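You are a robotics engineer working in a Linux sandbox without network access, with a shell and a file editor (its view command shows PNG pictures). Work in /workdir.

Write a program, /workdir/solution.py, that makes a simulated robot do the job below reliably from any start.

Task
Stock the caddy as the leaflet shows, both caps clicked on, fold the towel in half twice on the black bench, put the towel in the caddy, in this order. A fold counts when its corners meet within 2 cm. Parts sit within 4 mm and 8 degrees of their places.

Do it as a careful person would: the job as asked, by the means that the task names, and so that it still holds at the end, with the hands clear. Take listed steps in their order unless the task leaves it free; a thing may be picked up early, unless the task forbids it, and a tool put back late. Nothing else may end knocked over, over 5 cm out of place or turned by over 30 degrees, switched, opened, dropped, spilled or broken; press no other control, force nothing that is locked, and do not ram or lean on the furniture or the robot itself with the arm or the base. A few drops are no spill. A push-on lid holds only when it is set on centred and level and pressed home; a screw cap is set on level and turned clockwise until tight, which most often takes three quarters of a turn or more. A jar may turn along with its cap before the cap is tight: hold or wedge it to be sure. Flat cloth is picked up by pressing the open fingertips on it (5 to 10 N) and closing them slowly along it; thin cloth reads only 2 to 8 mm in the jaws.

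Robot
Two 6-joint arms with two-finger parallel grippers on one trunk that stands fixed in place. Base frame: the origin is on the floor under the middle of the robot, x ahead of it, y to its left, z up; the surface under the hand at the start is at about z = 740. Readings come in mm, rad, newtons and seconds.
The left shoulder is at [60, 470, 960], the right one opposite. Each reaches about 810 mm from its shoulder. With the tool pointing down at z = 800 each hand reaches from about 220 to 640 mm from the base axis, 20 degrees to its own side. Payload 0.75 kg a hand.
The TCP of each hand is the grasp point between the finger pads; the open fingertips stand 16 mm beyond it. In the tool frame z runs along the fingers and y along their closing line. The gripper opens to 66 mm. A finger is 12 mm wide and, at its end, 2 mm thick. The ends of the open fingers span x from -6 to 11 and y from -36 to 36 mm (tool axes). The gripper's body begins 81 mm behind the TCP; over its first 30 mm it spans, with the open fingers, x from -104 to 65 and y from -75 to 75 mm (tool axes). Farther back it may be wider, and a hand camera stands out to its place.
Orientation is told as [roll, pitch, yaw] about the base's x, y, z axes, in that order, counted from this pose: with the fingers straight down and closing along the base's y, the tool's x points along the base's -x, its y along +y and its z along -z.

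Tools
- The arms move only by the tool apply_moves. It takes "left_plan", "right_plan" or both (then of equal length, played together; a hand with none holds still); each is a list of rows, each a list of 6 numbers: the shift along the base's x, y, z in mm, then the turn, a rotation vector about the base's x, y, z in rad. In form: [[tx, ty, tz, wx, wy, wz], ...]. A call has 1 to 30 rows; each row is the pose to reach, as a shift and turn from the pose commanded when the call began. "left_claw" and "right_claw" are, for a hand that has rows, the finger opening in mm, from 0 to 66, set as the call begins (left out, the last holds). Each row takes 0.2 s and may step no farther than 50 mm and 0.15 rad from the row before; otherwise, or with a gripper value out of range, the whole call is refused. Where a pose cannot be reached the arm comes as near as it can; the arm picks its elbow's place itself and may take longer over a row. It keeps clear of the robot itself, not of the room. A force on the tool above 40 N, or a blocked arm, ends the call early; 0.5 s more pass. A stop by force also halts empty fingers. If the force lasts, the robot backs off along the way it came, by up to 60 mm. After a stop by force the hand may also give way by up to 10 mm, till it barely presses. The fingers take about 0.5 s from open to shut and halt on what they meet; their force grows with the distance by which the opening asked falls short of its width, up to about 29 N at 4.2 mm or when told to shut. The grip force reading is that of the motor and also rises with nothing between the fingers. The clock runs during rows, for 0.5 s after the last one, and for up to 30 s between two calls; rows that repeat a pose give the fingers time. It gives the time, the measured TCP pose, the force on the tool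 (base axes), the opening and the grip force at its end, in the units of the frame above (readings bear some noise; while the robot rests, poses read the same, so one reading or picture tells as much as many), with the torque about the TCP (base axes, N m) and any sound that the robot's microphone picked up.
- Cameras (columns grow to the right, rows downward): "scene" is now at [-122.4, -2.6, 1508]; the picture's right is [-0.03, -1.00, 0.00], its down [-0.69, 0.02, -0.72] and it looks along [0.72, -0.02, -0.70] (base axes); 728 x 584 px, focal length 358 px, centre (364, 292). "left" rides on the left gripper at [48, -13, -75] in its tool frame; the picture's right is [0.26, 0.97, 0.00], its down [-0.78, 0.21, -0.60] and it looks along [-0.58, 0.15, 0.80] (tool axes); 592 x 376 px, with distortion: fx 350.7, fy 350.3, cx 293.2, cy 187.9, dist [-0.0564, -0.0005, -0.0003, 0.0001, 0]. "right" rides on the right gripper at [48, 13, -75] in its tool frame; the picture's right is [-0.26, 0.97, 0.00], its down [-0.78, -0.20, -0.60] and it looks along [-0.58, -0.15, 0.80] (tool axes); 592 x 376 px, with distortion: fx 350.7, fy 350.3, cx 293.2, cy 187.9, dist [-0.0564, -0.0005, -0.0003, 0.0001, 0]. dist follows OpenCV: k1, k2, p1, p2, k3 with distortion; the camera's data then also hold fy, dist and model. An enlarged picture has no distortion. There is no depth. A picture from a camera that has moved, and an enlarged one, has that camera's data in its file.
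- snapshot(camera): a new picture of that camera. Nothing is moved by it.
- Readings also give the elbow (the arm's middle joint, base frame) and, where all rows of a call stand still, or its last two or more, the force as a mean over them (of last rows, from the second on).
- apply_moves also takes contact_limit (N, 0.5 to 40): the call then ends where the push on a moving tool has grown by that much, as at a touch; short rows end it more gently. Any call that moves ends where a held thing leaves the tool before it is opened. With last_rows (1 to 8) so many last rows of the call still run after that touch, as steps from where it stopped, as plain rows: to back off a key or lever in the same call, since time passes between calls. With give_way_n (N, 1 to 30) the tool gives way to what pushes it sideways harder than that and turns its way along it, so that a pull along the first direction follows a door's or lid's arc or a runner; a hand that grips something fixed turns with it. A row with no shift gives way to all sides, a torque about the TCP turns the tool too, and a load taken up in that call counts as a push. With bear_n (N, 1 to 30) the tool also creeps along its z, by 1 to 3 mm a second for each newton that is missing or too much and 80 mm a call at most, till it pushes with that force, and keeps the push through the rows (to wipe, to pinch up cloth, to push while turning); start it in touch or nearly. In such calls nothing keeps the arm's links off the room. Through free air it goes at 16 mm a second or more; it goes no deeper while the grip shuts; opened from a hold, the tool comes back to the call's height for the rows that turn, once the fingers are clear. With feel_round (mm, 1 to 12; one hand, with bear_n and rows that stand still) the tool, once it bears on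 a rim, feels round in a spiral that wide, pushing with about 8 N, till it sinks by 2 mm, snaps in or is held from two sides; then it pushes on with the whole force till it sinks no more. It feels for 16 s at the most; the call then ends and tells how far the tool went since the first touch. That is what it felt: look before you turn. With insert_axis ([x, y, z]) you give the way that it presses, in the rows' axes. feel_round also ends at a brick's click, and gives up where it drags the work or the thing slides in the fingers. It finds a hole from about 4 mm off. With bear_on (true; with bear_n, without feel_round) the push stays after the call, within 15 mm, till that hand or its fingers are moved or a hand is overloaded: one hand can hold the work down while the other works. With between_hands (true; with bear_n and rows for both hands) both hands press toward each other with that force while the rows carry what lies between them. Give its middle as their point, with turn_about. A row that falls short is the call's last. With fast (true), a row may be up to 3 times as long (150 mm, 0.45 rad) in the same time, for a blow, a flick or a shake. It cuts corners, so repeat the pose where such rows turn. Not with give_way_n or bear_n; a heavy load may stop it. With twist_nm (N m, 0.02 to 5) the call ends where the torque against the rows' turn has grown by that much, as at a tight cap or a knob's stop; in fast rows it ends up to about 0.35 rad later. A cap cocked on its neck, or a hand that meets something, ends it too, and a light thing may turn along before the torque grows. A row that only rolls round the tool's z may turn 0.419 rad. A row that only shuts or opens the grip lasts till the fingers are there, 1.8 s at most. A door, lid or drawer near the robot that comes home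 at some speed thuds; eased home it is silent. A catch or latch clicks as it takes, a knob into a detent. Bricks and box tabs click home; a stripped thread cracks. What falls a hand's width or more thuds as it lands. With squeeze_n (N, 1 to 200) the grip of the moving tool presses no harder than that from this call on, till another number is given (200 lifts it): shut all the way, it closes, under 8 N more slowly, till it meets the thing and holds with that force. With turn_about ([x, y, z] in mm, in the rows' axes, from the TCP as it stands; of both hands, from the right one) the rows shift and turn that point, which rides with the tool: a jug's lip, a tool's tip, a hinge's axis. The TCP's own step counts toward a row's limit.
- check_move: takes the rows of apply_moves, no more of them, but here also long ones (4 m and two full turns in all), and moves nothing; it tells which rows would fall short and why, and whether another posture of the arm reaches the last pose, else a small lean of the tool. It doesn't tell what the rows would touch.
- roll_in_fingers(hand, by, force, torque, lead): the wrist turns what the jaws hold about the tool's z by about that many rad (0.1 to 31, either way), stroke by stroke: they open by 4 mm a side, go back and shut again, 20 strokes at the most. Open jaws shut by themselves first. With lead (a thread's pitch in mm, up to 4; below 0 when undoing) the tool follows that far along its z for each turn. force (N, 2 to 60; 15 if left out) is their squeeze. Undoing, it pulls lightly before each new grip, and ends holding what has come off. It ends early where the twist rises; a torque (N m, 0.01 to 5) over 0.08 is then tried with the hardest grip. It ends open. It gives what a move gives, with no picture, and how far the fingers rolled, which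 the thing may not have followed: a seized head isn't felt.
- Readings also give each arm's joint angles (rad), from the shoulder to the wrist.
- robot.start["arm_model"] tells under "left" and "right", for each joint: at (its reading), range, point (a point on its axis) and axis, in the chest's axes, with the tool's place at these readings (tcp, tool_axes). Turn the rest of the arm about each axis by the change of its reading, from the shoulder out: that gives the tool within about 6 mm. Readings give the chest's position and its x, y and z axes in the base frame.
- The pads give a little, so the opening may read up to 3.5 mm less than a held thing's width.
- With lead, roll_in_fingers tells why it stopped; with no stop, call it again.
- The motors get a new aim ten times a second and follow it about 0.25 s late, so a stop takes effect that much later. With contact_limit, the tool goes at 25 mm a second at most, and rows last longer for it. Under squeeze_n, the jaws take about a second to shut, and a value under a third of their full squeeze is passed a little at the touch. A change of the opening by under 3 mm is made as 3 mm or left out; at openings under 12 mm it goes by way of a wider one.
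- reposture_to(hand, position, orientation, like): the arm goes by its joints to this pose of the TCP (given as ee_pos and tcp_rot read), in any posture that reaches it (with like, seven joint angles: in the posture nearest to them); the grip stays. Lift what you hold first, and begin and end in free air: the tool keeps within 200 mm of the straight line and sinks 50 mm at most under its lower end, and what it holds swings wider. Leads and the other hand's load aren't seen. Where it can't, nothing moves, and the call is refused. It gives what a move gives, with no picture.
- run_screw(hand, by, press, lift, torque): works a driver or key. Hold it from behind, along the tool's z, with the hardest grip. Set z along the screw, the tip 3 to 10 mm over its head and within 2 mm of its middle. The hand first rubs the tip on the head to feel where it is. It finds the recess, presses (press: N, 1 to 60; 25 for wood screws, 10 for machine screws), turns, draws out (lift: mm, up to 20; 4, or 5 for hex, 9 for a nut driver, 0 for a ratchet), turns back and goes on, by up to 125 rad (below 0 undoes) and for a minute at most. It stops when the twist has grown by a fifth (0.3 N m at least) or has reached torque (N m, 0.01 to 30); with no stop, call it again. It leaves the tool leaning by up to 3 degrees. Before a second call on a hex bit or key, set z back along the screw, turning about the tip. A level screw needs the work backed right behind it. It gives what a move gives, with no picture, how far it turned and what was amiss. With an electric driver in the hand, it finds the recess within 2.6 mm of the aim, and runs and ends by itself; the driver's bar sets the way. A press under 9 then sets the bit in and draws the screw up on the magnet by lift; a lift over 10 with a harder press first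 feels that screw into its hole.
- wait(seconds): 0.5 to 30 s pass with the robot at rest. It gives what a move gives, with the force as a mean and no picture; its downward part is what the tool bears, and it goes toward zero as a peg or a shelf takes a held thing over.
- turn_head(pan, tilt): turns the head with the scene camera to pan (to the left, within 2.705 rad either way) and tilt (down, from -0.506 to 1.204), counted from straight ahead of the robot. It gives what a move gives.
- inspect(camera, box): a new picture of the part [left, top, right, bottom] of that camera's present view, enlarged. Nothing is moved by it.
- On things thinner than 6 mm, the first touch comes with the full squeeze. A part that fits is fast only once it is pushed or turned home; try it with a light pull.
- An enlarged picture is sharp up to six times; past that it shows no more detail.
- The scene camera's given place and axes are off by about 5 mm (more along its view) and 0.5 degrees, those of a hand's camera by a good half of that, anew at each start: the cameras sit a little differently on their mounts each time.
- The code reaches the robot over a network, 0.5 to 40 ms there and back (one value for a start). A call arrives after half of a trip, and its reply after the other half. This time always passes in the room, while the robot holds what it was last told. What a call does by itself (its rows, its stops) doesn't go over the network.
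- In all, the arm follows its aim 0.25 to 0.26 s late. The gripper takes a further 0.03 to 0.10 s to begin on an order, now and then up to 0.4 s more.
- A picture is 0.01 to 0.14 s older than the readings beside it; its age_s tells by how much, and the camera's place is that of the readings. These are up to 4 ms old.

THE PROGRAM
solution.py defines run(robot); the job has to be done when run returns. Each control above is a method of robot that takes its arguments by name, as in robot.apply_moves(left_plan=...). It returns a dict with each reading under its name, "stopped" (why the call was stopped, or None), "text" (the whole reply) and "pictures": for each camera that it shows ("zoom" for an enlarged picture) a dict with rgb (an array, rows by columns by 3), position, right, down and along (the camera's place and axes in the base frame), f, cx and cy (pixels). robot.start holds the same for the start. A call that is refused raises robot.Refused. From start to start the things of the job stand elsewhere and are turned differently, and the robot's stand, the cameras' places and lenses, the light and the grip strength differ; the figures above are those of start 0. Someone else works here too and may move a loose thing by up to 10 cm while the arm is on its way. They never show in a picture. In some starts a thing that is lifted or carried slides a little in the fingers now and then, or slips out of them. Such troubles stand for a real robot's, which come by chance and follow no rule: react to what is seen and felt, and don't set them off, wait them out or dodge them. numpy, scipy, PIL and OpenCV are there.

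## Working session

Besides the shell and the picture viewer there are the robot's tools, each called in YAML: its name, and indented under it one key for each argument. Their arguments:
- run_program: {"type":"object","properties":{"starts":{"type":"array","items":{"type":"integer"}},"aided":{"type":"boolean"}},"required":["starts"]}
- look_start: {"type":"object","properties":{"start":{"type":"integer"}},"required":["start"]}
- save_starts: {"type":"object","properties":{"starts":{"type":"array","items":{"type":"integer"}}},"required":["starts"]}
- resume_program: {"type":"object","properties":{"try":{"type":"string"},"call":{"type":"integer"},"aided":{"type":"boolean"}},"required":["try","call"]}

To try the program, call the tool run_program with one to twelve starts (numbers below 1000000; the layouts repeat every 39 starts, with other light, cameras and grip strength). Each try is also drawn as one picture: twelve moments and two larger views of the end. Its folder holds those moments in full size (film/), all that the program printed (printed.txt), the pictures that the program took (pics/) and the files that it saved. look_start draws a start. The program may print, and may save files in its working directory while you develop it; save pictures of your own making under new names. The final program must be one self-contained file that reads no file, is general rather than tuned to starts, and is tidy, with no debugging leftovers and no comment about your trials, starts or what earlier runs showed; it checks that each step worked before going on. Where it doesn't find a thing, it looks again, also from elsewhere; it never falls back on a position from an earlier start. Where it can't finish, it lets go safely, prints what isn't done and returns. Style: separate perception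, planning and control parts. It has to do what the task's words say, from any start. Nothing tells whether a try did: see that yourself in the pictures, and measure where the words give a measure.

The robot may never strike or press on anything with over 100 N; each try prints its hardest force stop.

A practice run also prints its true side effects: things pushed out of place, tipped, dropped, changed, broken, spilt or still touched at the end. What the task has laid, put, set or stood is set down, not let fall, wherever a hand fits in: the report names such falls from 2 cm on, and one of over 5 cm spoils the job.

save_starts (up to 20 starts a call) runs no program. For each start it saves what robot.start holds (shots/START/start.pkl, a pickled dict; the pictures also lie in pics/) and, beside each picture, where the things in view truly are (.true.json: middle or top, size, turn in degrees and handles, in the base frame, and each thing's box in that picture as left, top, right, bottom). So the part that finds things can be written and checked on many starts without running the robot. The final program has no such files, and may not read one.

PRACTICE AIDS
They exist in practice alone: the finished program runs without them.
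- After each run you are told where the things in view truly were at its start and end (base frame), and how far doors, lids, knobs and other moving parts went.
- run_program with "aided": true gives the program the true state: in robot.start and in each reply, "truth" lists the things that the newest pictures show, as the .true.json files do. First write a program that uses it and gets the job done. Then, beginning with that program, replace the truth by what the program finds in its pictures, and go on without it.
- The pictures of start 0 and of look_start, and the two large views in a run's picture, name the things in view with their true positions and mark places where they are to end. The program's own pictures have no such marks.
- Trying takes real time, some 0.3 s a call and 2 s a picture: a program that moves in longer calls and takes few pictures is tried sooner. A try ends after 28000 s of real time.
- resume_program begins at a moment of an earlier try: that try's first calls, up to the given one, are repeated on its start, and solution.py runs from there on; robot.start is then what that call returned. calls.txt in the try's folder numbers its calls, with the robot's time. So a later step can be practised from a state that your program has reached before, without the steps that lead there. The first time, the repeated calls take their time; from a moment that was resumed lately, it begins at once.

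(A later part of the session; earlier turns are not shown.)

```bash
cd /workdir && ls runs | tail -3 && wc -l src/*.py && cat mk3.sh mk2.sh && cat src/r_cloth.py
```

```text
066_start48
066_start87
066_start9
    73 src/a_geom.py
    60 src/b_view.py
   194 src/c_fit.py
    44 src/d_hand.py
    82 src/dev.py
   283 src/e_things.py
    72 src/f_eyes.py
    83 src/k_kin.py
   153 src/m_plan.py
    93 src/old_e_things.py
   168 src/old_p_ctl.py
   189 src/p_ctl.py
   531 src/q_parts.py
   277 src/r_cloth.py
    73 src/s_job.py
     7 src/x_a.py
    31 src/x_b.py
    73 src/x_c.py
    74 src/x_d.py
    21 src/x_dir.py
    48 src/x_e.py
    29 src/x_f1.py
    44 src/x_fold1.py
    15 src/x_g.py
     6 src/x_j.py
    25 src/x_k.py
    57 src/x_lib.py
    78 src/x_mid.py
    21 src/x_p.py
    35 src/x_pinch.py
    49 src/x_pk.py
    16 src/x_s.py
    31 src/x_scoop.py
     7 src/x_u.py
     2 src/x_v.py
     5 src/x_w.py
  3049 total
#!/bin/bash
cd /workdir; ./mk2.sh a_geom b_view c_fit d_hand e_things f_eyes dev k_kin m_plan p_ctl q_parts "$@"; python3 -m pyflakes solution.py 2>/dev/null | head
#!/bin/bash
cd /workdir; f=""; for a in "$@"; do f="$f src/$a.py"; done; cat $f > solution.py; python3 -m py_compile solution.py; rm -rf /tmp/var_*; date
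TOWEL_SIZES = [(410, 305), (410, 148), (210, 160)]


class Pinch:
    """A way to take up cloth: the opening, the push, the fingers' tilt toward the cloth, how far in from
    the edge the inner finger stands, how far the hand goes inward as it shuts, and the least and most it then holds."""

    def __init__(self, opening, force, tilt, reach, sweep, least, most):
        self.opening, self.force, self.tilt = opening, force, tilt
        self.reach, self.sweep, self.least, self.most = reach, sweep, least, most


RIDGE_PINCH = Pinch(54, 3.5, 0.0, 0, 0, 1.5, 7.5)
END_PINCH = Pinch(60, 12, 0.105, 46, 0, 5.5, 30)
STACK_PINCH = Pinch(66, 12, 0.26, 48, 28, 7.5, 30)
P = dict(off=0, y=150, inset=67, twist=0, back=6.5, gain=1.45, side=-0.5, arc=65, late=52, low=30, at=62, release=26, tilt=-25, cock=None, rel=None, stroke=0, open=40, rise=0, high=128, mid=10, end=30, pn=6, f1a=0.75, f1b=0.85, f1m=0.5, unp=3, aside=50, f1z=7, f1s=22, f1yaw=0.0, f1in=16, sw=np.pi)  # dev


class Folder:
    """Folds the towel and lays it in the tray."""

    def __init__(self, rig, eyes, hands, stocker):
        self.rig, self.eyes, self.hands, self.stocker = rig, eyes, hands, stocker
        self.known = self.turned = self.stowed = False
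        self.folds = self.misses = self.smoothings = 0
        self.holding = []

    def see(self):
        """The towel, as the scene camera sees it from close; its area tells how often it is folded."""
        self.hands.park(*self.rig.arms.values())
        rough = Towel(self.stocker.bench_view())
        folds = int(np.clip(np.round(np.log2(TOWEL_LENGTH * TOWEL_WIDTH / rough.area)), 0, 2))
        view = self.eyes.scene(rough.outline.min(0) - [45, 45, 30], rough.outline.max(0) + [45, 45, 30])
        towel = Towel(view, 2 ** folds)
        dev_towel(towel)  # dev
        return towel, folds

    def guide(self, paths, speed, **options):
        """Lead the fingertips through waypoints."""
        self.rig.travel({arm: [(tips - fingertip(axes), axes) for tips, axes in path] for arm, path in paths.items()},
                        speed, **options)

    def hover(self, spots, opening):
        """Bring the open fingertips to rest just over spots on the towel."""
        targets = {arm: (tips + 13 * UP - fingertip(axes), axes) for arm, (tips, axes) in spots.items()}
        paths = {}
        for arm, (position, axes) in targets.items():
            here, now = arm.pose()
            paths[arm] = [(here + max(0.0, position[2] + 25 - here[2]) * UP, now),
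                          (position + np.clip(here[2] - position[2], 25, 60) * UP, axes), (position, axes)]
        self.rig.travel(paths,
                        **{f"{arm.side}_claw": float(opening) for arm in spots})
        self.rig.settle(targets, 2.0, 2)

    def edge_by_hand(self, arm, edge, outward, layers):
        """A point of the towel's edge that the arm expects here, as its camera finds it."""
        found = Towel(self.eyes.hand(arm), layers).edge(edge, outward, span=24)
        dev_log("edge", arm.side, found, "d", (found - edge) @ outward)  # dev
        return found

    def corrections(self, edges, layers):
        """Hover over edges, each a point, its outward direction and the hand's yaw; tells how far off they are."""
        self.hover({arm: (point + 2 * UP, arm.chain.reaching(point + 40 * UP, yaw)) for arm, (point, _, yaw) in edges.items()}, 40)
        return {arm: (self.edge_by_hand(arm, point, outward, layers) - point) * [1, 1, 0]
                for arm, (point, outward, _) in edges.items()}

    def pinch(self, spots, way, inward=np.zeros(3)):
        """Press the fingertips on the spots below them and shut them slowly."""
        rig, arms = self.rig, list(spots)
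        pressing = {"bear_n": way.force + 3 * min(self.misses, 2), "insert_axis": DOWN}
        rig.settle({arm: (tips + 10 * UP - fingertip(axes), axes) for arm, (tips, axes) in spots.items()}, 1.5, 3)
        self.guide({arm: [spot] for arm, spot in spots.items()}, 60)
        rig.stay(arms, 5, **pressing)
        dev_log("pressed", *[arm.pose()[0] + fingertip(axes) - tips for arm, (tips, axes) in spots.items()]); self.pe = [arm.pose()[0] + fingertip(axes) - tips for arm, (tips, axes) in spots.items()]  # dev
        rig.send({arm: [(arm.aim[0] + inward * way.sweep * row / 8, arm.aim[1]) for row in range(1, 9)] for arm in arms},
                 squeeze_n=6, **pressing, **{f"{arm.side}_claw": 0.0 for arm in arms})
        self.holding = list(arms)
        rig.claw(arms, 0, 2, squeeze_n=200, **pressing)
        self.holding.sort(key=lambda arm: -arm.opening)
        grips = {arm: arm.pose()[0] + fingertip(axes) for arm, (_, axes) in spots.items()}
        self.guide({arm: [(grips[arm] + 25 * UP + 8 * inward, axes)] for arm, (_, axes) in spots.items()}, 60)
        dev_log("RES op", *[arm.opening for arm in arms])  # dev
        if not all(way.least < arm.opening < way.most for arm in arms):
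            self.misses += min(arm.opening for arm in arms) < way.least
            self.guide({arm: [(grips[arm] + P["unp"] * UP, axes)] for arm, (_, axes) in spots.items()}, 60)
            self.release(way.opening)
            raise Failure("the fingers did not catch the towel cleanly")
        self.misses = 0
        for arm in arms:
            rig.anchor(arm)

    def take_edge(self, arm, edge, outward, layers, way):
        """Pinch up all layers at a point of the edge, one finger on the bench; gives that point as the arm reads it."""
        yaw = heading(outward) + np.pi / 2
        yaw += np.pi * (np.cos(yaw - arm.chain.outward(edge)) < 0)
        tilt = turn(way.tilt * np.cross(UP, outward))

        def spot(edge):
            tips = at_height(edge - outward * (way.reach - way.opening / 2 * np.cos(way.tilt)),
                             BENCH + max(way.opening / 2 * np.sin(way.tilt), 4.5 * layers))
            return tips, arm.chain.leaning(tips, yaw, tilt)

        self.hover({arm: spot(edge)}, way.opening)
        edge = self.edge_by_hand(arm, edge, outward, layers)
        self.pinch({arm: spot(edge)}, way, -outward)
        return edge

    def release(self, opening, stroke=np.zeros(3)):
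        """Open the fingers and stroke the pinched cloth flat with the inner one as they leave.

        Of two hands, the one that pinched up more goes first, past the towel's edge: the other keeps
        the towel from coming along if it has caught on a fingertip.
        """
        arms = list(self.holding)
        for arm in arms:
            self.rig.claw([arm], opening, 2)
            self.holding.remove(arm)
            position, axes = arm.pose()
            aside = P["aside"] * axes[:, 0] * [1, 1, 0] * (len(arms) > 1)
            off = stroke + 12 * unit(stroke) + 25 * UP
            self.rig.travel({arm: [(position + step, axes) for step in (stroke, off + aside)]}, 110)
            self.rig.travel({arm: [(arm.pose()[0] + 35 * UP, arm.pose()[1])]}, 110, **{f"{arm.side}_claw": 60.0})
        self.hands.park(*arms)

    def drop(self, arm):
        """Let go of the cloth, if the hand has it, from low down."""
        position, axes = arm.pose()
        if arm in self.holding:
            self.holding.remove(arm)
            self.rig.move(arm, at_height(position, min(position[2], BENCH + 60)), speed=80)
            self.rig.claw([arm], 44, 2)

    def rub(self, spots, shift, angle=0.0):
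        """Press the open fingertips on spots of the towel, and slide or turn it under them."""
        pressing = {"bear_n": P["pn"], "insert_axis": DOWN}
        self.hover(spots, 60)
        self.guide({arm: [spot] for arm, spot in spots.items()}, 60)
        self.rig.stay(list(spots), 5, **pressing)
        shares = np.linspace(0, 0.5, 17 if angle else 6)[1:]
        for _ in range(2):
            self.rig.send({arm: [(arm.aim[0] + share * shift, turn(share * angle * UP) @ arm.aim[1]) for share in shares]
                           for arm in spots}, **pressing)
        self.rig.follow({arm: [(arm.pose()[0] + 40 * UP, arm.pose()[1])] for arm in spots})
        self.hands.park(*spots)

    def smooth(self, towel):
        """Draw a pleat out of the open towel, by one half of it."""
        if TOWEL_LENGTH - towel.length > TOWEL_WIDTH - towel.width:
            way, size, whole, asides = towel.left, towel.length, TOWEL_LENGTH, {self.rig.left: 0}
        else:
            way, size, whole = towel.ahead * (1 if towel.middle[0] < 440 else -1), towel.width, TOWEL_WIDTH
            asides = {arm: 135 * SIDES[arm.side] for arm in self.rig.arms.values()}
        shift, spots = min(whole + 22 - size, 120) * way, {}
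        for arm, aside in asides.items():
            tips = at_height(arm.offset(towel.middle + (size / 2 - 45) * way + aside * towel.left), towel.top)
            spots[arm] = tips, max((arm.chain.leaning(at, 0.0) for at in (tips, tips + shift)), key=lambda axes: axes[2, 2])
        self.rub(spots, shift)

    def fold_lengthwise(self, towel):
        """Lift the towel by its middle line with both hands, and lay it down doubled."""
        arms = list(self.rig.arms.values())
        front = min(towel.corner(-1, 1)[0], towel.corner(-1, -1)[0], self.stocker.caddy(-TRAY_HALF[0] * along(0))[0] - 8)
        crest = vec(max(370.0, front + 20), P["y"], BENCH + P["f1z"])
        handy = 1 if towel.middle[0] < 413 else -1
        edges, inward, hems, spots, paths = {}, {}, {}, {}, {}
        for arm in arms:
            side = SIDES[arm.side]
            edges[arm], ahead = towel.midway(towel.corner(-1, side), towel.corner(1, side))
            inward[arm] = side * np.cross(ahead, UP)
            hems[arm] = towel.edge(towel.corner(handy, side) + 30 * inward[arm], handy * ahead), handy * ahead
        shifts = self.corrections({arm: (arm.offset(hem), way, heading(inward[arm])) for arm, (hem, way) in hems.items()}, 1)
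        dev_log("RES sh", *[round(s[0], 1) for s in shifts.values()])  # dev
        for arm, (hem, _) in hems.items():
            edges[arm] = towel.edge(edges[arm], -inward[arm]) + arm.offset(hem) - hem + shifts[arm] + P["off"] * towel.ahead
            tips = at_height(edges[arm] + P["f1in"] * inward[arm], towel.top + 1)
            spots[arm] = tips, arm.chain.leaning(tips, heading(inward[arm]) + P["f1yaw"])
        self.hover(spots, RIDGE_PINCH.opening)
        for arm, (tips, axes) in spots.items():
            found = self.edge_by_hand(arm, edges[arm], -inward[arm], 1)
            spots[arm] = tips + (found - edges[arm]) * [1, 1, 0], axes
        self.pinch(spots, RIDGE_PINCH)
        if P.get("probe"): return dev_f1(self, spots, crest, inward)  # dev
        for arm, (tips, axes) in spots.items():
            side = SIDES[arm.side]
            end = at_height(arm.offset(crest + [0, side * (TOWEL_LENGTH / 2 - P["f1in"] - 1), 0]), crest[2])
            paths[arm] = [(at_height(tips, 900), arm.chain.leaning(at_height(tips, 900), heading(inward[arm])))]
            for share in np.linspace(0, 1, 12):
                tips = end + [155 * (1 - share), 0, 145 * (1 - share) ** 1.25]
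                paths[arm].append((tips, arm.chain.leaning(tips, -side * np.pi / 2, turn([0, -np.interp(share, [0, P["f1m"], 1], [P["f1a"], P["f1b"], 0.7]), 0]))))
        self.guide({arm: path[:2] for arm, path in paths.items()}, 120)
        self.guide({arm: path[2:] for arm, path in paths.items()}, 80)
        self.release(24, -P["f1s"] * along(0))

    def fold_across(self, strip):
        """Carry the strip's left end over onto its right end."""
        arm, way = self.rig.left, END_PINCH
        hems = [strip.edge(strip.corner(1, side) - 35 * side * strip.left, strip.ahead) for side in (1, -1)]
        left = unit(hems[0] - hems[1])
        ahead = np.cross(left, UP)
        moving, lying = (strip.edge(hem + 35 * side * left - P["inset"] * ahead, side * left) for hem, side in zip(hems, (1, -1)))
        goal = arm.offset(lying)
        goal = goal + self.corrections({arm: (goal, -left, heading(ahead))}, 2)[arm]
        self.take_edge(arm, arm.offset(moving), left, 2, way)
        rest = Towel(self.eyes.around(lying, 130, 10), 2)
        drawn = rest.edge(lying, -left, 20) - lying
        moved = P["gain"] * drawn + rest.edge(hems[1] + drawn, ahead) - (hems[1] + drawn) + ahead * (self.pe[0] @ ahead)
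        b0 = dev_corners()[1]  # dev
        position, axes = arm.pose()
        start, end = position + fingertip(axes), at_height(goal + moved + (way.reach + P["back"]) * left + P["side"] * ahead, BENCH + P["low"])
        landing = arm.chain.reaching(at_height(end - 30 * left, BENCH + 60), heading(ahead))
        swing = turn_of(landing @ axes.T)
        path = [(at_height(start + share * (end - start),
                           np.interp(share, [0, 0.15, 0.6, 1], [start[2], BENCH + P["arc"], BENCH + P["arc"], BENCH + P["late"]])),
                 turn(share * swing) @ axes) for share in np.linspace(0.05, 1, 20)]
        self.guide({arm: path}, 100)
        self.eyes.hand(arm); dev_log("PICL", self.rig.calls)  # dev
        b1 = b0  # dev
        self.rig.settle({arm: (path[-1][0] - fingertip(landing), landing)}, 1.5, 2)
        self.guide({arm: [(end, landing)]}, 60)
        err = arm.pose()[0] + fingertip(landing) - end  # dev
        self.release(44, -30 * left)
        self.eyes.around(lying, 110, 10); dev_log("RES mv", drawn[1].round(), moved[0].round(), "sl", (dev_corners()[1] - b1)[:2].round(), "pe", self.pe[0][:2].round(), "le", err[:2].round())  # dev

    def swivel(self, stack, angle):
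        """Press on the folded towel and turn it where it lies."""
        arm = self.rig.left
        tips = at_height(arm.offset(stack.middle), stack.top)
        self.rub({arm: (tips, tool_axes(arm.chain.outward(tips) - angle / 2))}, np.zeros(3), angle)

    def stow(self, stack):
        """Take the folded towel by its closed end and draw it over the rim into the tray."""
        arm, way, tray = self.stocker.arm, STACK_PINCH, self.stocker.caddy_by_arm()
        outward, drawn = -stack.left, -tray.axes[:, 1]
        edge = stack.edge((stack.corner(1, -1) + stack.corner(-1, -1)) / 2 + (P["at"] - 75) * stack.ahead, outward)
        self.take_edge(arm, arm.offset(edge), outward, 4, way)
        position, axes = arm.pose()
        start = position + fingertip(axes)
        dev_zoom(self.rig, [start + [150, 250, -40], start - [150, 100, -50]]); dev_log("PICA", self.rig.calls)  # dev
        last = TRAY_HALF[1] - P["end"]

        def over(far, height, tilt):
            return (at_height(tray.origin + far * drawn + (P["at"] - 75) * tray.axes[:, 0], BENCH + height),
                    turn(np.radians(tilt) * np.cross(UP, drawn)) @ tool_axes(heading(tray.axes[:, 0])))

        cock = P["tilt"] if P["cock"] is None else P["cock"]
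        rel = cock if P["rel"] is None else P["rel"]
        path = [(at_height(start + 40 * outward, BENCH + 45), axes), over(-170, P["high"], P["tilt"]), over(P["mid"], P["high"], P["tilt"]),
                over(last - 12, 42, cock), over(last, TRAY_FLOOR + P["release"], cock), over(last, TRAY_FLOOR + P["release"], rel)]
        self.guide({arm: path[:3]}, 110)
        dev_zoom(self.rig, [tray.origin + [150, 300, 0], tray.origin - [150, 130, -150]]); dev_log("PICH", self.rig.calls)  # dev
        self.guide({arm: path[3:]}, 80)
        dev_zoom(self.rig, [tray.origin + [150, 300, 0], tray.origin - [150, 130, -150]]); dev_log("PICB", self.rig.calls)  # dev
        self.release(P["open"])

    def advance(self):
        """One step toward the folded towel in the tray, and a look at what came of it."""
        self.stocker.track_caddy()
        towel, folds = self.see()
        if folds == 0 and self.smoothings < 3 and (towel.length < TOWEL_LENGTH - 15 or towel.width < TOWEL_WIDTH - 10):
            self.smoothings += 1
            self.smooth(towel)
        elif folds == 0:
            self.fold_lengthwise(towel)
        elif folds == 1:
            self.fold_across(towel)
        elif not self.turned:
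            self.swivel(towel, P["sw"])
            self.turned = True
        else:
            self.stow(towel)
        towel, folds = self.see()
        if folds == 2 and self.turned and not self.stowed and towel.middle[1] > -200: dev_rep("W", self.rig, True)  # dev
        self.stowed = folds == 2 and np.abs(self.stocker.caddy.inverse()(towel.middle)[:2]).max() < 50
        dev_log("RES is", round(towel.length), round(towel.width))  # dev
        if not self.stowed and not np.allclose(sorted([towel.length, towel.width], reverse=True), TOWEL_SIZES[folds], atol=35):
            raise Failure(f"the towel measures {towel.length:.0f} by {towel.width:.0f} mm")
        self.folds = folds
```

```bash
cd /workdir && cat src/dev.py src/s_job.py src/q_parts.py
```

```text
import json, pickle, time, os
_LOG = None
TRUTH = []
def dev_log(*a):
    global _LOG
    if _LOG is None: _LOG = open('log.txt', 'w')
    def f(x):
        if isinstance(x, (np.ndarray, float, np.floating)): return np.round(x, 1 if np.abs(x).max(initial=0) > 20 else 2).tolist()
        if isinstance(x, (list, tuple)): return [f(y) for y in x]
        return x
    print(*[f(x) for x in a], file=_LOG, flush=True)
def dev_call(rig, control, arguments, reply):
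    rig.calls += 1
    if 'truth' in reply: TRUTH[:] = reply['truth']
    if 'left_ee_pos' in reply:
        extra = [l for l in reply['text'].split('\n') if not l.startswith(('left_', 'right_', 'chest', 'head', 'time', 'left j', 'right j', 'stops so'))]
        opts = {k: v for k, v in arguments.items() if not k.endswith('plan') and k not in ('like', 'position', 'orientation')}
        hs = [h for h in SIDES if h + '_plan' in arguments or arguments.get('hand') == h]
        dev_log(' #', rig.calls, reply['time_s'], control[:5], *[x for h in hs for x in (h[0].upper(), reply[h + '_ee_pos'], 'F', reply[h + '_force'], 'op', reply[h + '_opening'])], opts or '', extra or '')
    for name, pic in reply.get('pictures', {}).items():
        os.makedirs('p', exist_ok=True)
        cv2.imwrite(f'p/{rig.calls:03d}_{name}.png', pic['rgb'][:, :, ::-1])
        d = {k: np.asarray(v).tolist() for k, v in pic.items() if k != 'rgb'}
        d['readings'] = {k: v for k, v in rig.readings.items() if k.startswith(('left_', 'right_'))}
        d['camera'] = arguments.get('camera'); d['truth'] = reply.get('truth')
        json.dump(d, open(f'p/{rig.calls:03d}_{name}.json', 'w'))
def truth(name, key=None): return [t for t in TRUTH if t['name'] == name and (key is None or key in t)]
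def variant(n, tag):
    for i in range(999):
        try: os.makedirs(f'/tmp/var_{tag}/{i}'); return i % n
        except FileExistsError: pass
def dev_zoom(rig, pts):
    c = rig.robot.start['pictures'].get('scene') or rig.call('snapshot', camera='scene')['pictures']['scene']
    d = np.array(pts, float) - c['position']; z = d @ c['along']
    u = np.stack([c['cx'] + c['f'] * (d @ c['right']) / z, c['cy'] + c['f'] * (d @ c['down']) / z], -1)
    rig.call('inspect', camera='scene', box=[int(x) for x in (*np.maximum(u.min(0), 0), *np.minimum(u.max(0), (728, 584)))])

NAMES={'brush':'round brush','red tape':'red tape roll','blue tape':'blue tape roll','bag roll':'waste bag roll','cap':'peg cap'}
def dev_near(kind,p):
    T=truth(NAMES[kind.name],'centre')
    if not T: return None,None
    t=min(T,key=lambda t:norm((np.array(t['centre'])-p)[:2])); return at_height(t['centre'],t['centre'][2]-t['size'][2]/2),t['tilt']
def dev_part(tag,arm,s,guess):
    f,tilt=dev_near(s.kind,s.foot)
    dev_log(tag,s.kind.name,s.foot,'d',s.foot-guess,'q',s.share,s.contrast,s.seen,'tilt',round(np.degrees(s.pose.tilt),1),*(('ERR',s.foot-f,tilt) if f is not None else ()))
def dev_held(arm,view,s):
    p=view.tool.inverse()@s.pose
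    dev_log('held',s.kind.name,p.origin,'d',p.origin-arm.held.pose.origin,'dax',np.degrees(p.axes[:,2]-arm.held.pose.axes[:,2]),'q',s.share,s.contrast,s.seen,'true',*dev_near(s.kind,s.foot))
def dev_caddy(tag,s,guess=None):
    if s is None: return
    t=truth('caddy','top')
    dev_log(tag,s.foot,'yaw',round(np.degrees(heading(s.pose.axes[:,0])),1),'tilt',round(np.degrees(s.pose.tilt),1),'q',s.share,s.contrast,s.seen,*(('d',s.pose(THICK_PEG)-guess(THICK_PEG)) if guess else ()),*(('true',t[0]['top'],t[0]['yaw']) if t else ()))
def dev_true(seat):
    t=truth('caddy','top')
    if not t: return
    P=Pose(at_height(t[0]['top'],740),turn(np.radians(t[0]['yaw']+90)*UP)); f,tilt=dev_near(seat.kind,P(seat.foot))
    if f is not None: dev_log('true miss',P.inverse()(f)-seat.foot,tilt)
def dev_leaflet(rig):
    dev_zoom(rig,[[700,-100,740],[700,-600,740],[850,-100,1020],[850,-600,1020]]); dev_log('LEAFLET',rig.calls)
def dev_corners():
    t=truth('towel'); return np.array(t[0]['own_corners']) if t else None
def dev_spread(C): return round(max(norm((a-b)[:2]) for a in C for b in C))
def dev_towel(t):
    dev_log('towel',t.middle,t.length,t.width,round(t.area/402/297,2),'corners',*[t.corner(a,b)[:2] for a,b in((-1,1),(-1,-1),(1,-1),(1,1))],'true',dev_corners())
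def dev_hang(rig,arm,c):
    dev_zoom(rig,[c+[-120,170,0],c+[-120,-170,0],c+[200,170,300],c+[200,-170,300]])
    C=dev_corners()
    if C is not None: dev_log('hang',arm.opening,(C-arm.pose()[0]).round())
def dev_bench(rig): dev_zoom(rig,[[200,550,740],[200,-550,740],[800,550,800],[800,-550,800]]); dev_log('PICF',rig.calls)
def dev_variant():
    v=variant(len(VARS),'k'); dev_log('VARIANT',v); P.update(VARS[v]); dev_log('RES',*[x for k,x in VARS[v].items() if k not in B or B[k]!=x])
    for k,x in VARS[v].items():
        if '.' in k: setattr(globals()[k.split('.')[0]+'_PINCH'],k.split('.')[1],x)
def dev_rep(tag,rig,flip=False):
    H=dev_corners(); dev_log('PIC'+tag,rig.calls)
    if H is not None: dev_log('RES',tag,dev_spread(H),((H-H[1])@turn(P['sw']*flip*UP))[[0,2,3],:2].round())
def dev_step(name,job):
    rig=job.rig; D=dev_corners()
    if name==LEAFLET[-1].name: t=job.stocker.towel; dev_log('RES stocked',round(rig.readings['time_s']),round(t.length),round(t.width))
    if 'first' in name and D is not None: dev_log('RES F1',(D[3]-D[0])[:2],(D[2]-D[1])[:2]); dev_log('PIC1',rig.calls)
    if 'second' in name: dev_rep('2',rig)
    if 'in the caddy' in name: dev_rep('3',rig,True)


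class Job:
    """The whole task; each step is checked, and tried again where it went wrong."""

    def __init__(self, robot):
        self.troubles = (Failure, robot.Refused)
        self.rig = Rig(robot)
        self.eyes = Eyes(self.rig)
        self.hands = Hands(self.rig, self.eyes)
        self.stocker = Stocker(self.rig, self.eyes, self.hands)
        self.folder = Folder(self.rig, self.eyes, self.hands, self.stocker)

    def prepare(self):
        """Find the things, and show each hand camera its fingers against the bright towel."""
        for arm in self.rig.arms.values():
            self.rig.anchor(arm)
        self.stocker.survey()
        towel, caddy = self.stocker.towel, self.stocker.caddy
        bare = [spot for spot in towel.middle + grid(300, 400, 0, step=10.0)
                if -120 < towel.depth(spot) < -25 and spot[0] > towel.middle[0] - 100 and caddy.inverse()(spot)[1] > 135]
        for arm in self.rig.arms.values():
            position = towel.middle + 90 * SIDES[arm.side] * towel.left - 60 * towel.ahead + 130 * UP
            lean = max(0.0, arm.chain.least_lean(position) + 0.1)
            self.rig.travel({arm: [(position, tool_axes(arm.chain.outward(position) / 2, lean))]})
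            self.eyes.calibrate(arm, bare)
            self.hands.park(arm)
        self.folder.known = True

    def free_hands(self):
        """Set down whatever is held, and take the hands out of the way."""
        for arm in self.rig.arms.values():
            for step in (self.stocker.put_aside, self.folder.drop, self.hands.park):
                try:
                    step(arm)
                except self.troubles as trouble:
                    dev_log("RES FREE", str(trouble)[:70])  # dev
                    print(f"While freeing the {arm.side} hand: {trouble}")

    def keep_at(self, step, is_done, setbacks):
        """Repeat a step till its work is seen to be done; tells whether it is."""
        for _ in range(setbacks + 5):
            try:
                step()
            except self.troubles as trouble:
                print(f"Setback: {trouble}")
                dev_log("RES FAIL", self.rig.calls, str(trouble)[:70]); dev_bench(self.rig)  # dev
                self.free_hands()
                setbacks -= 1
            if is_done() or setbacks < 0:
                break
        return is_done()

    def do(self):
        """Work through the task in its order; gives what is left undone."""
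        stocker, folder = self.stocker, self.folder
        steps = [("finding the things", self.prepare, lambda: folder.known, 2)]
        steps += [(seat.name, lambda seat=seat: stocker.advance(seat), lambda seat=seat: seat in stocker.filled, 5) for seat in LEAFLET]
        steps += [("the towel's first fold", folder.advance, lambda: folder.folds >= 1, 3),
                  ("the towel's second fold", folder.advance, lambda: folder.folds >= 2, 3),
                  ("the towel in the caddy", folder.advance, lambda: folder.stowed, 3)]
        while steps and self.keep_at(*steps[0][1:]):
            dev_step(steps[0][0], self)  # dev
            steps.pop(0)
        self.free_hands()
        return [step[0] for step in steps]


def run(robot):
    dev_variant()  # dev
    undone = Job(robot).do()
    dev_log("RES undone", len(undone))  # dev
    print("Not done: " + "; ".join(undone) + "." if undone else "The caddy is stocked and the folded towel lies in it.")
DOWN = [0.0, 0.0, -1.0]
PARK = vec(340, 480, 1030)
HAND_SLACK = (0.04, 8, 6)


class Held:
    """A part in the jaws: its kind, its pose in the tool frame, and how much too high the arm read it."""

    def __init__(self, kind, pose, bias):
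        self.kind, self.pose, self.bias = kind, pose, bias

    def tcp(self, foot, rotation):
        return foot - rotation @ self.pose.origin

    def upright(self, rotation):
        """These tool axes, tilted so that the part stands upright."""
        return turn_between(rotation @ self.pose.axes[:, 2], UP) @ rotation


class Hands:
    """Taking parts up and setting them down, guided by the hand cameras."""

    def __init__(self, rig, eyes):
        self.rig, self.eyes = rig, eyes

    def rise(self, arm, level):
        """Waypoints that lift the fingertips to a level, if they are below it."""
        position, rotation = arm.pose()
        short = level - (position + fingertip(rotation))[2]
        if short <= 0:
            return []
        position = position + short * UP
        slack = max(0.0, arm.chain.stretch(position, rotation) - 0.96) * arm.chain.length
        return [(position - slack * along(arm.chain.outward(position)), rotation)]

    def park(self, *arms):
        paths = {arm: self.rise(arm, BENCH + 125) + [(PARK * [1, SIDES[arm.side], 1], TOOL_DOWN)] for arm in arms}
        for arm, path in paths.items():
            if norm(arm.pose()[0] - path[-1][0]) > 25:
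                self.rig.travel({arm: path})
            self.rig.anchor(arm)

    def go_over(self, arm, position, rotation, level, **options):
        """Go to a pose from above, the fingertips at this level or higher on the way."""
        over = at_height(position, max(position[2], level - fingertip(rotation)[2]))
        self.rig.travel({arm: self.rise(arm, level) + [(over, rotation), (position, rotation)]}, **options)

    def choose(self, arm, grasps, foot):
        """The first grasp that the robot can take up without meeting itself."""
        for grasp in grasps[:12]:
            poses = [(grasp.tcp(foot, rise), grasp.rotation) for rise in (grasp.hover, 0)]
            if foot[0] > STAND_FRONT + 130 or self.rig.can_reach(arm, poses):
                return grasp
        raise Failure("there is no clear way to grip it")

    def look(self, arm, bare):
        """The hand camera's view; for a part on the bare bench, without the towel, which may hide some of it."""
        view = self.eyes.hand(arm)
        if bare:
            hide_towel(view)
        return view

    def sight(self, arm, kind, foot, bare):
        sighting = fit_part(self.look(arm, bare), kind, Pose(foot), (20, 20, 4), HAND_SLACK)
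        dev_part("sight", arm, sighting, foot)  # dev
        if not sighting.sure:
            raise Failure(f"the {kind.name} is not where it was")
        return sighting.under_grip

    def find_below(self, arm, kind, foot, bare):
        """The foot of the part nearest to where it is expected."""
        view = self.look(arm, bare)
        leeway = 3 + 18 * (1 - view.tool.axes[2, 2] ** 2)
        guesses = [foot] + [other.foot for other in find_parts(view, kind, lambda point: foot[2])]
        for guess in sorted(guesses, key=lambda guess: norm(guess - foot)):
            sighting = fit_part(view, kind, Pose(guess), (24, 24, leeway + 1), HAND_SLACK)
            dev_part("below", arm, sighting, foot)  # dev
            if sighting.sure and norm(sighting.foot - foot) < 130:
                return at_height(sighting.under_grip, foot[2] + np.clip(sighting.foot[2] - foot[2], -leeway, leeway))
        raise Failure(f"the {kind.name} is not where it was")

    def reach_for(self, arm, part, plan, level):
        """Bring the open hand to rest just over a part, following it if it is moved."""
        kind, seen, foot = part.kind, part.foot, arm.offset(part.foot)
        for _ in range(5):
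            planned = foot
            grasp = self.choose(arm, plan(seen, foot), foot)
            dev_log("grasp", arm.side, kind.name, seen, "yaw", grasp.yaw, "lean", grasp.lean, "shift", grasp.shift)  # dev
            self.go_over(arm, grasp.tcp(foot, grasp.hover), grasp.rotation, level, **{f"{arm.side}_claw": grasp.opening})
            foot = self.find_below(arm, kind, foot, part.on_bench)
            for _ in range(6):
                if norm(foot - planned) > 32 or grasp.stretch(arm.chain, foot) > FULL_STRETCH + 0.002:
                    break
                self.rig.travel({arm: [(grasp.tcp(foot, grasp.near), grasp.rotation)]}, 120)
                self.rig.settle({arm: (grasp.tcp(foot, grasp.near), grasp.rotation)}, 2.5, 2)
                before, foot = foot, self.find_below(arm, kind, foot, part.on_bench)
                if norm((foot - before)[:2]) < 3.5:
                    return grasp, foot
            if norm(foot - planned) > 32:
                seen = seen + (foot - planned) * [1, 1, 0]
        raise Failure(f"the {kind.name} does not keep still")

    def grip(self, arm, part, plan, level):
        """Shut the fingers on a part; plan(foot as seen, foot as read) gives the grasps to choose from."""
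        kind = part.kind
        grasp, foot = self.reach_for(arm, part, plan, level)
        for _ in range(3):
            self.rig.travel({arm: [(grasp.tcp(foot), grasp.rotation)]}, 80)
            self.rig.settle({arm: (grasp.tcp(foot), grasp.rotation)}, 2.0, 1)
            self.rig.relax(arm)
            foot = self.sight(arm, kind, foot, part.on_bench)
            miss = grasp.tcp(foot) - arm.pose()[0]
            dev_log("miss", miss)  # dev
            if norm(miss) > 14:
                raise Failure(f"the {kind.name} moved away from the fingers")
            if norm(miss[:2]) < 3 and abs(miss[2]) < 2:
                break
        if abs(grasp.lean) < 0.35 and part.by_scene:
            arm.offset.learn(part.foot, foot)
        self.rig.claw([arm], 0, squeeze_n=200)
        if not -9 < arm.opening - kind.width < 4:
            self.rig.claw([arm], grasp.opening)
            raise Failure(f"the fingers did not close on the {kind.name}")
        in_hand = Pose(*arm.pose()).inverse() @ Pose(foot)
< truncated lines 280-402 >
...[:5] if other not in likely]:
            view = self.eyes.around(rough.foot, 85)
            part = fit_part(view, kind, rough.pose, (10, 10, 0), (0.01, 8, 0.1))
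            dev_part("scene", None, part, rough.foot)  # dev
            if not part.sure and -30 < self.towel.depth(part.foot) < 25:
                bare = copy.deepcopy(view)
                hide_towel(bare)
                part = fit_part(bare, kind, rough.pose, (10, 10, 0), (0.01, 8, 0.1))
                dev_part("scene, bare", None, part, rough.foot)  # dev
            if part.sure or part.quality > 0.35:
                self.parts = [other for other in self.parts if other is not rough]
                return part, view
        part = self.search(kind)
        return part, self.eyes.around(part.foot, 85)

    def search(self, kind):
        """Look over the bench for a part with the hand cameras."""
        for arm in (self.helper, self.arm):
            for x, y in ((270, 420), (290, 190), (470, 420), (450, 170), (600, 330)):
                position = vec(x, y * SIDES[arm.side], BENCH + 230)
                rotation = tool_axes(arm.chain.outward(position), max(0.0, arm.chain.least_lean(position)))
                self.hands.go_over(arm, position, rotation, BENCH + 200, **{f"{arm.side}_claw": 66.0})
                view = self.eyes.hand(arm)
                self.hide_filled(view, self.caddy_by_arm())
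                for part in find_parts(view, kind, self.ground):
                    dev_part("search", arm, part, part.foot)  # dev
                    if part.quality > 0.5:
                        self.hands.park(arm)
                        part.pose, part.by_scene = part.pose.shifted(part.foot - arm.offset(part.foot)), False
                        return part
            self.hands.park(arm)
        raise Failure(f"the {kind.name} is not to be seen")

    def obstacles(self):
        obstacles = Obstacles()
        obstacles.add_caddy(self.caddy)
        for part in self.parts:
            obstacles.add_part(part.kind, part.foot)
        return obstacles

    def planner(self, arm, kind, onward, towel, shifts=(0.0,)):
        def plan(seen, foot):
            obstacles = self.obstacles()
            if seen[2] < towel.top - 3:
                obstacles.add_towel(towel, seen)
            obstacles.shift(foot - seen)
            return plan_grasps(arm.chain, kind, foot, obstacles, onward, shifts)
        return plan

    # ---- bringing a part within reach

    def is_covered(self, part, view):
        """Whether the towel's edge lies on a part."""
        if not part.on_bench or part.kind.solid.height > 30 or self.towel.depth(part.foot) < -45:
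            return False
        top = part.foot + edge_ring(part.kind.solid.height * UP, part.kind.solid.radius - 4, 36)[:, :3]
        return view.sample(towel_tint(view), view.project(top)[:, None]).sum() > 1.5

    def uncover(self, part, view):
        """Draw a part out from under the towel's edge."""
        arm = min(self.rig.arms.values(), key=lambda arm: arm.chain.least_lean(part.foot))
        edge = Towel(view, base=part.foot[2] + part.kind.solid.height)
        plan = self.planner(arm, part.kind, lambda lean: 0.0, edge, (0, -7, 7, -12, 12, -16, 16, -20, 20))
        obstacles, solid = self.obstacles(), part.kind.solid
        ways = [along(angle) for angle in np.radians(np.arange(0, 360, 15))]
        way = max(ways, key=lambda way: min(-self.towel.depth(part.foot + 55 * way) - solid.radius,
                                            obstacles.clearance(part_points(part.kind, part.foot + 55 * way))))
        free = min(ways, key=lambda way: edge.depth(part.foot + solid.radius * way))
        grasp, foot = self.hands.reach_for(arm, part, plan, BENCH + 76)
        over = foot + (7 if solid.core else 10) * free + (solid.height + 10) * UP - fingertip(grasp.rotation)
        down = over - (20 if solid.core else 14) * UP
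        self.rig.travel({arm: [(over + 8 * UP, grasp.rotation)]}, 60, **{f"{arm.side}_claw": 0.0})
        self.rig.settle({arm: (over, grasp.rotation)})
        self.rig.travel({arm: [(down, grasp.rotation), (down + (55 + solid.core / 2) * way, grasp.rotation)]}, 40)
        self.hands.park(arm)

    def pass_on(self, part):
        """The far hand stands the part on the towel, where the other one can take it."""
        arm = self.helper
        onward = Relay(arm, self.arm, self.towel, self.obstacles()).cost
        grasp = self.hands.grip(arm, part, self.planner(arm, part.kind, onward, self.towel), BENCH + 76)
        relay = Relay(arm, self.arm, self.towel, self.obstacles())
        spot = relay.spot(grasp.lean)
        goal = at_height(arm.offset(spot), spot[2])
        rotation = tool_axes(arm.chain.outward(goal), grasp.lean)
        dev_log("relay", goal, "lean", grasp.lean)  # dev
        self.hands.carry(arm, goal, rotation, self.obstacles())
        stood = self.hands.set_down(arm, goal, rotation)
        self.hands.park(arm)
        if stood is not None and abs(grasp.lean) < 0.35:
            seen = fit_part(self.eyes.around(spot, 85), part.kind, Pose(spot), (24, 24, 0), (0.01, 8, 0.1))
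            dev_part("scene", None, seen, spot)  # dev
            if seen.sure:
                arm.offset.learn(seen.foot, stood)

    # ---- putting a part on its seat

    def inspect(self):
        """Look at the caddy with the empty hand, to learn how that hand is turned and where it reads the caddy."""
        arm = self.arm
        guess = self.caddy_by_arm()
        for back, height in ((70, 148), (45, 175), (100, 165)):
            position = guess(at_height(THICK_PEG - [back, 0, 0], height))
            rotation = tool_axes(arm.chain.outward(position), max(0.1, arm.chain.least_lean(position)))
            self.hands.go_over(arm, position, rotation, BENCH + 125, **{f"{arm.side}_claw": 66.0})
            view = self.eyes.hand(arm)
            sighting = refit_caddy(view, self.filled, guess)
            dev_caddy("hand caddy", sighting, guess)  # dev
            if sighting.share > 0.72:
                break
        else:
            raise Failure("the hand camera does not make out the caddy")
        self.skew = turn(heading(self.caddy.axes[:, 0]) * UP) @ sighting.pose.axes.T
        self.caddy_read, self.caddy_then = sighting.pose.turned(self.skew, view.tool.origin), self.caddy
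        arm.offset.learn(self.caddy.origin, self.caddy_read.origin)
        dev_log("skew", np.degrees(turn_of(self.skew)), "caddy", self.caddy_read.origin)  # dev
        self.hands.park(arm)

    def track_caddy(self):
        """Follow the caddy with the scene camera, past the hand."""
        view = self.eyes.around(self.caddy(38 * along(0)), 230, 100)
        for span in (12, 110):
            sighting = fit_caddy(view, self.filled, self.caddy, THICK_PEG / 4, span, (0.002, 0.05, 10, 0.1))
            dev_caddy("track", sighting)  # dev
            if sighting.share > 0.52 and sighting.contrast > 0.75:
                self.caddy = sighting.pose
                return
        self.caddy = self.find_caddy(self.bench_view())

    def caddy_by_arm(self):
        """The caddy's pose in the stocking arm's readings."""
        if self.caddy_read is None:
            return Pose(self.arm.offset(self.caddy.origin), self.caddy.axes)
        shift = self.caddy(THICK_PEG) - self.caddy_then(THICK_PEG)
        swing = wrap(heading(self.caddy.axes[:, 0]) - heading(self.caddy_then.axes[:, 0]))
        if norm(shift[:2]) < 2 and abs(swing) < 0.015:
            return self.caddy_read
        return self.caddy_read.turned(turn(swing * UP), self.caddy_read(THICK_PEG)).shifted(shift * [1, 1, 0])

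    def aim_at(self, seat, caddy, height, rotation):
        """The pose, as the arm reads it, that holds the part upright at this height over its seat."""
        rotation = self.arm.held.upright(rotation)
        return self.arm.held.tcp(caddy(at_height(seat.aim, height)), rotation), self.skew.T @ rotation

    def rise_over(self, seat, caddy, rotation):
        """Lift the held part straight up, till it is clear of its seat."""
        position, axes = self.arm.pose()
        height = self.aim_at(seat, caddy, seat.top + 16, rotation)[0][2]
        self.rig.travel({self.arm: [(at_height(position, height), axes)]}, 60)
        self.rig.anchor(self.arm)

    def line_up(self, seat, rotation):
        """Bring the held part over its seat by the hand camera; gives the caddy's pose."""
        arm, caddy = self.arm, self.caddy_by_arm()
        for attempt in range(4):
            target = self.aim_at(seat, caddy, seat.top + 7, rotation)
            self.rig.travel({arm: [target]}, 100)
            self.rig.settle({arm: target}, 1.0, 3)
            view = self.eyes.hand(arm, self.skew)
            part = self.hands.check_hold(arm, view)
            hide_part(view, seat.kind, part)
            sighting = fit_caddy(view, self.filled, caddy, at_height(seat.foot, seat.top), 8, (0.004, 0.02, 4, 1.5))
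            dev_caddy("above", sighting, caddy)  # dev
            if sighting.share > 0.53:
                caddy = sighting.pose
            else:
                self.track_caddy()
                caddy = self.caddy_by_arm()
            miss = caddy.inverse()(part.origin) - seat.aim
            dev_log("line up miss", miss, "tilt", np.degrees(part.tilt)); dev_true(seat)  # dev
            if norm(miss[:2]) > 12:
                self.rise_over(seat, caddy, rotation)
            elif norm(miss[:2]) < 1.3 and part.tilt < 0.04:
                break
        return caddy

    def lower(self, seat, caddy, rotation):
        """Slide the part down onto its seat, feeling for the way where it catches; tells whether it got there."""
        arm = self.arm
        for height in sorted({max(seat.foot[2] - 1, seat.top - depth) for depth in (9, 17, 99)}, reverse=True):
            position, axes = self.aim_at(seat, caddy, height, rotation)
            if position[2] > arm.pose()[0][2]:
                continue
            self.rig.move(arm, position, axes, speed=50)
            lag = arm.pose()[0] - position
            dev_log("lower", height, "lag", lag)  # dev
            if lag[2] > 5.5:
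                before = arm.pose()[0]
                self.rig.stay([arm], 4, bear_n=8, insert_axis=DOWN, feel_round=5)
                if before[2] - arm.pose()[0][2] < 1.5:
                    return False
                caddy = caddy.shifted((arm.pose()[0] - position) * [1, 1, 0])
        return True

    def click_on(self, seat, caddy, rotation):
        """Set a cap on its stud and press it home; tells whether it clicked."""
        position, axes = self.aim_at(seat, caddy, seat.top, rotation)
        said = self.rig.move(self.arm, position, axes, speed=40)["text"]
        for force, width in ((16, 5), (24, 4)):
            if "snap" not in said:
                said = self.rig.stay([self.arm], 4, bear_n=force, insert_axis=DOWN, feel_round=width)["text"]
                went = self.arm.pose()[0] - position
                if went[2] > -4 or norm(went[:2]) > 5:
                    break
        if "snap" in said:
            self.clicked.add(seat)
        return seat in self.clicked

    def press_home(self, seat):
        """Press a cap that lies on its stud with the shut fingers."""
        arm = self.arm
        top = self.caddy_by_arm()(seat.foot + CAP.solid.height * UP)
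        rotation = tool_axes(arm.chain.outward(top), max(0.0, arm.chain.least_lean(top + 30 * UP)))
        over = top - fingertip(rotation) + 10 * UP
        self.hands.go_over(arm, over, rotation, BENCH + 135, **{f"{arm.side}_claw": 0.0})
        self.rig.settle({arm: (over, rotation)})
        self.rig.stay([arm], 12, bear_n=22, insert_axis=DOWN)
        self.hands.park(arm)

    def put_in(self, seat, part):
        arm = self.arm
        clear = seat.top + max(16.0, 0.8 * seat.kind.slide)
        place = self.caddy(at_height(seat.foot, clear))
        least = max(arm.chain.least_lean(place), arm.chain.least_lean(self.caddy(seat.foot) + 15 * UP)) + 0.06
        plan = self.planner(arm, seat.kind, lambda lean: 0.0 if lean >= least else np.inf, self.towel)
        grasp = self.hands.grip(arm, part, plan, BENCH + (76 if part.foot[1] * SIDES[arm.side] < 150 else 125))
        rotation = tool_axes(arm.chain.outward(place), grasp.lean)
        before = self.caddy_by_arm()(at_height(seat.foot - [85, 0, 0], RIM))
        self.hands.carry(arm, before, rotation, self.obstacles())
        self.hands.check_hold(arm, self.eyes.hand(arm))
        self.track_caddy()
        before = self.caddy_by_arm()(at_height(seat.foot - [70, 0, 0], clear))
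        self.rig.travel({arm: [(arm.held.tcp(before, rotation), rotation),
                               self.aim_at(seat, self.caddy_by_arm(), clear, rotation)]}, 150)
        self.tried.add(seat)
        for _ in range(4):
            if (self.click_on if seat.kind is CAP else self.lower)(seat, self.line_up(seat, rotation), rotation):
                break
            self.rise_over(seat, self.caddy_by_arm(), rotation)
            self.track_caddy()
        else:
            raise Failure(f"the {seat.kind.name} does not go on")
        self.hands.let_go(arm, self.skew)
        dev_true(seat)  # dev

    def is_seated(self, seat):
        foot = self.caddy(seat.foot)
        sighting = fit_part(self.eyes.around(foot, 70, 80), seat.kind, Pose(foot), (2, 2, 10), (0.03, 1.5, 4))
        miss = sighting.foot - foot
        dev_log("seated", seat.kind.name[:3], miss, np.degrees(sighting.pose.tilt), sighting.share, sighting.contrast)  # dev
        return sighting.quality > 0.2 and norm(miss[:2]) < 6 and abs(miss[2]) < 6

    def put_aside(self, arm):
        """Stand a part that is still held where it can be taken again."""
        if arm.held is None or arm.opening < arm.held.kind.width - 12:
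            arm.held = None
            return
        lean = float(np.arccos(-arm.pose()[1][2, 2]))
        spot = Relay(arm, self.arm, self.towel, self.obstacles()).spot(lean)
        self.caddy_read = None
        goal = at_height(arm.offset(spot), spot[2])
        rotation = tool_axes(arm.chain.outward(goal), lean)
        self.hands.carry(arm, goal, rotation, self.obstacles())
        self.hands.set_down(arm, goal, rotation)

    def advance(self, seat):
        """One step toward filling a seat."""
        self.survey()
        if self.caddy_read is None:
            self.inspect()
        if seat in self.tried and self.is_seated(seat):
            if seat.kind is CAP and seat not in self.clicked:
                self.press_home(seat)
                self.clicked.add(seat)
            else:
                self.filled.append(seat)
            return
        self.clicked.discard(seat)
        part, view = self.pick_out(seat.kind)
        if self.is_covered(part, view):
            self.uncover(part, view)
        elif self.arm.chain.least_lean(part.foot + 10 * UP) > 0.55:
            self.pass_on(part)
        else:
            self.put_in(seat, part)
```

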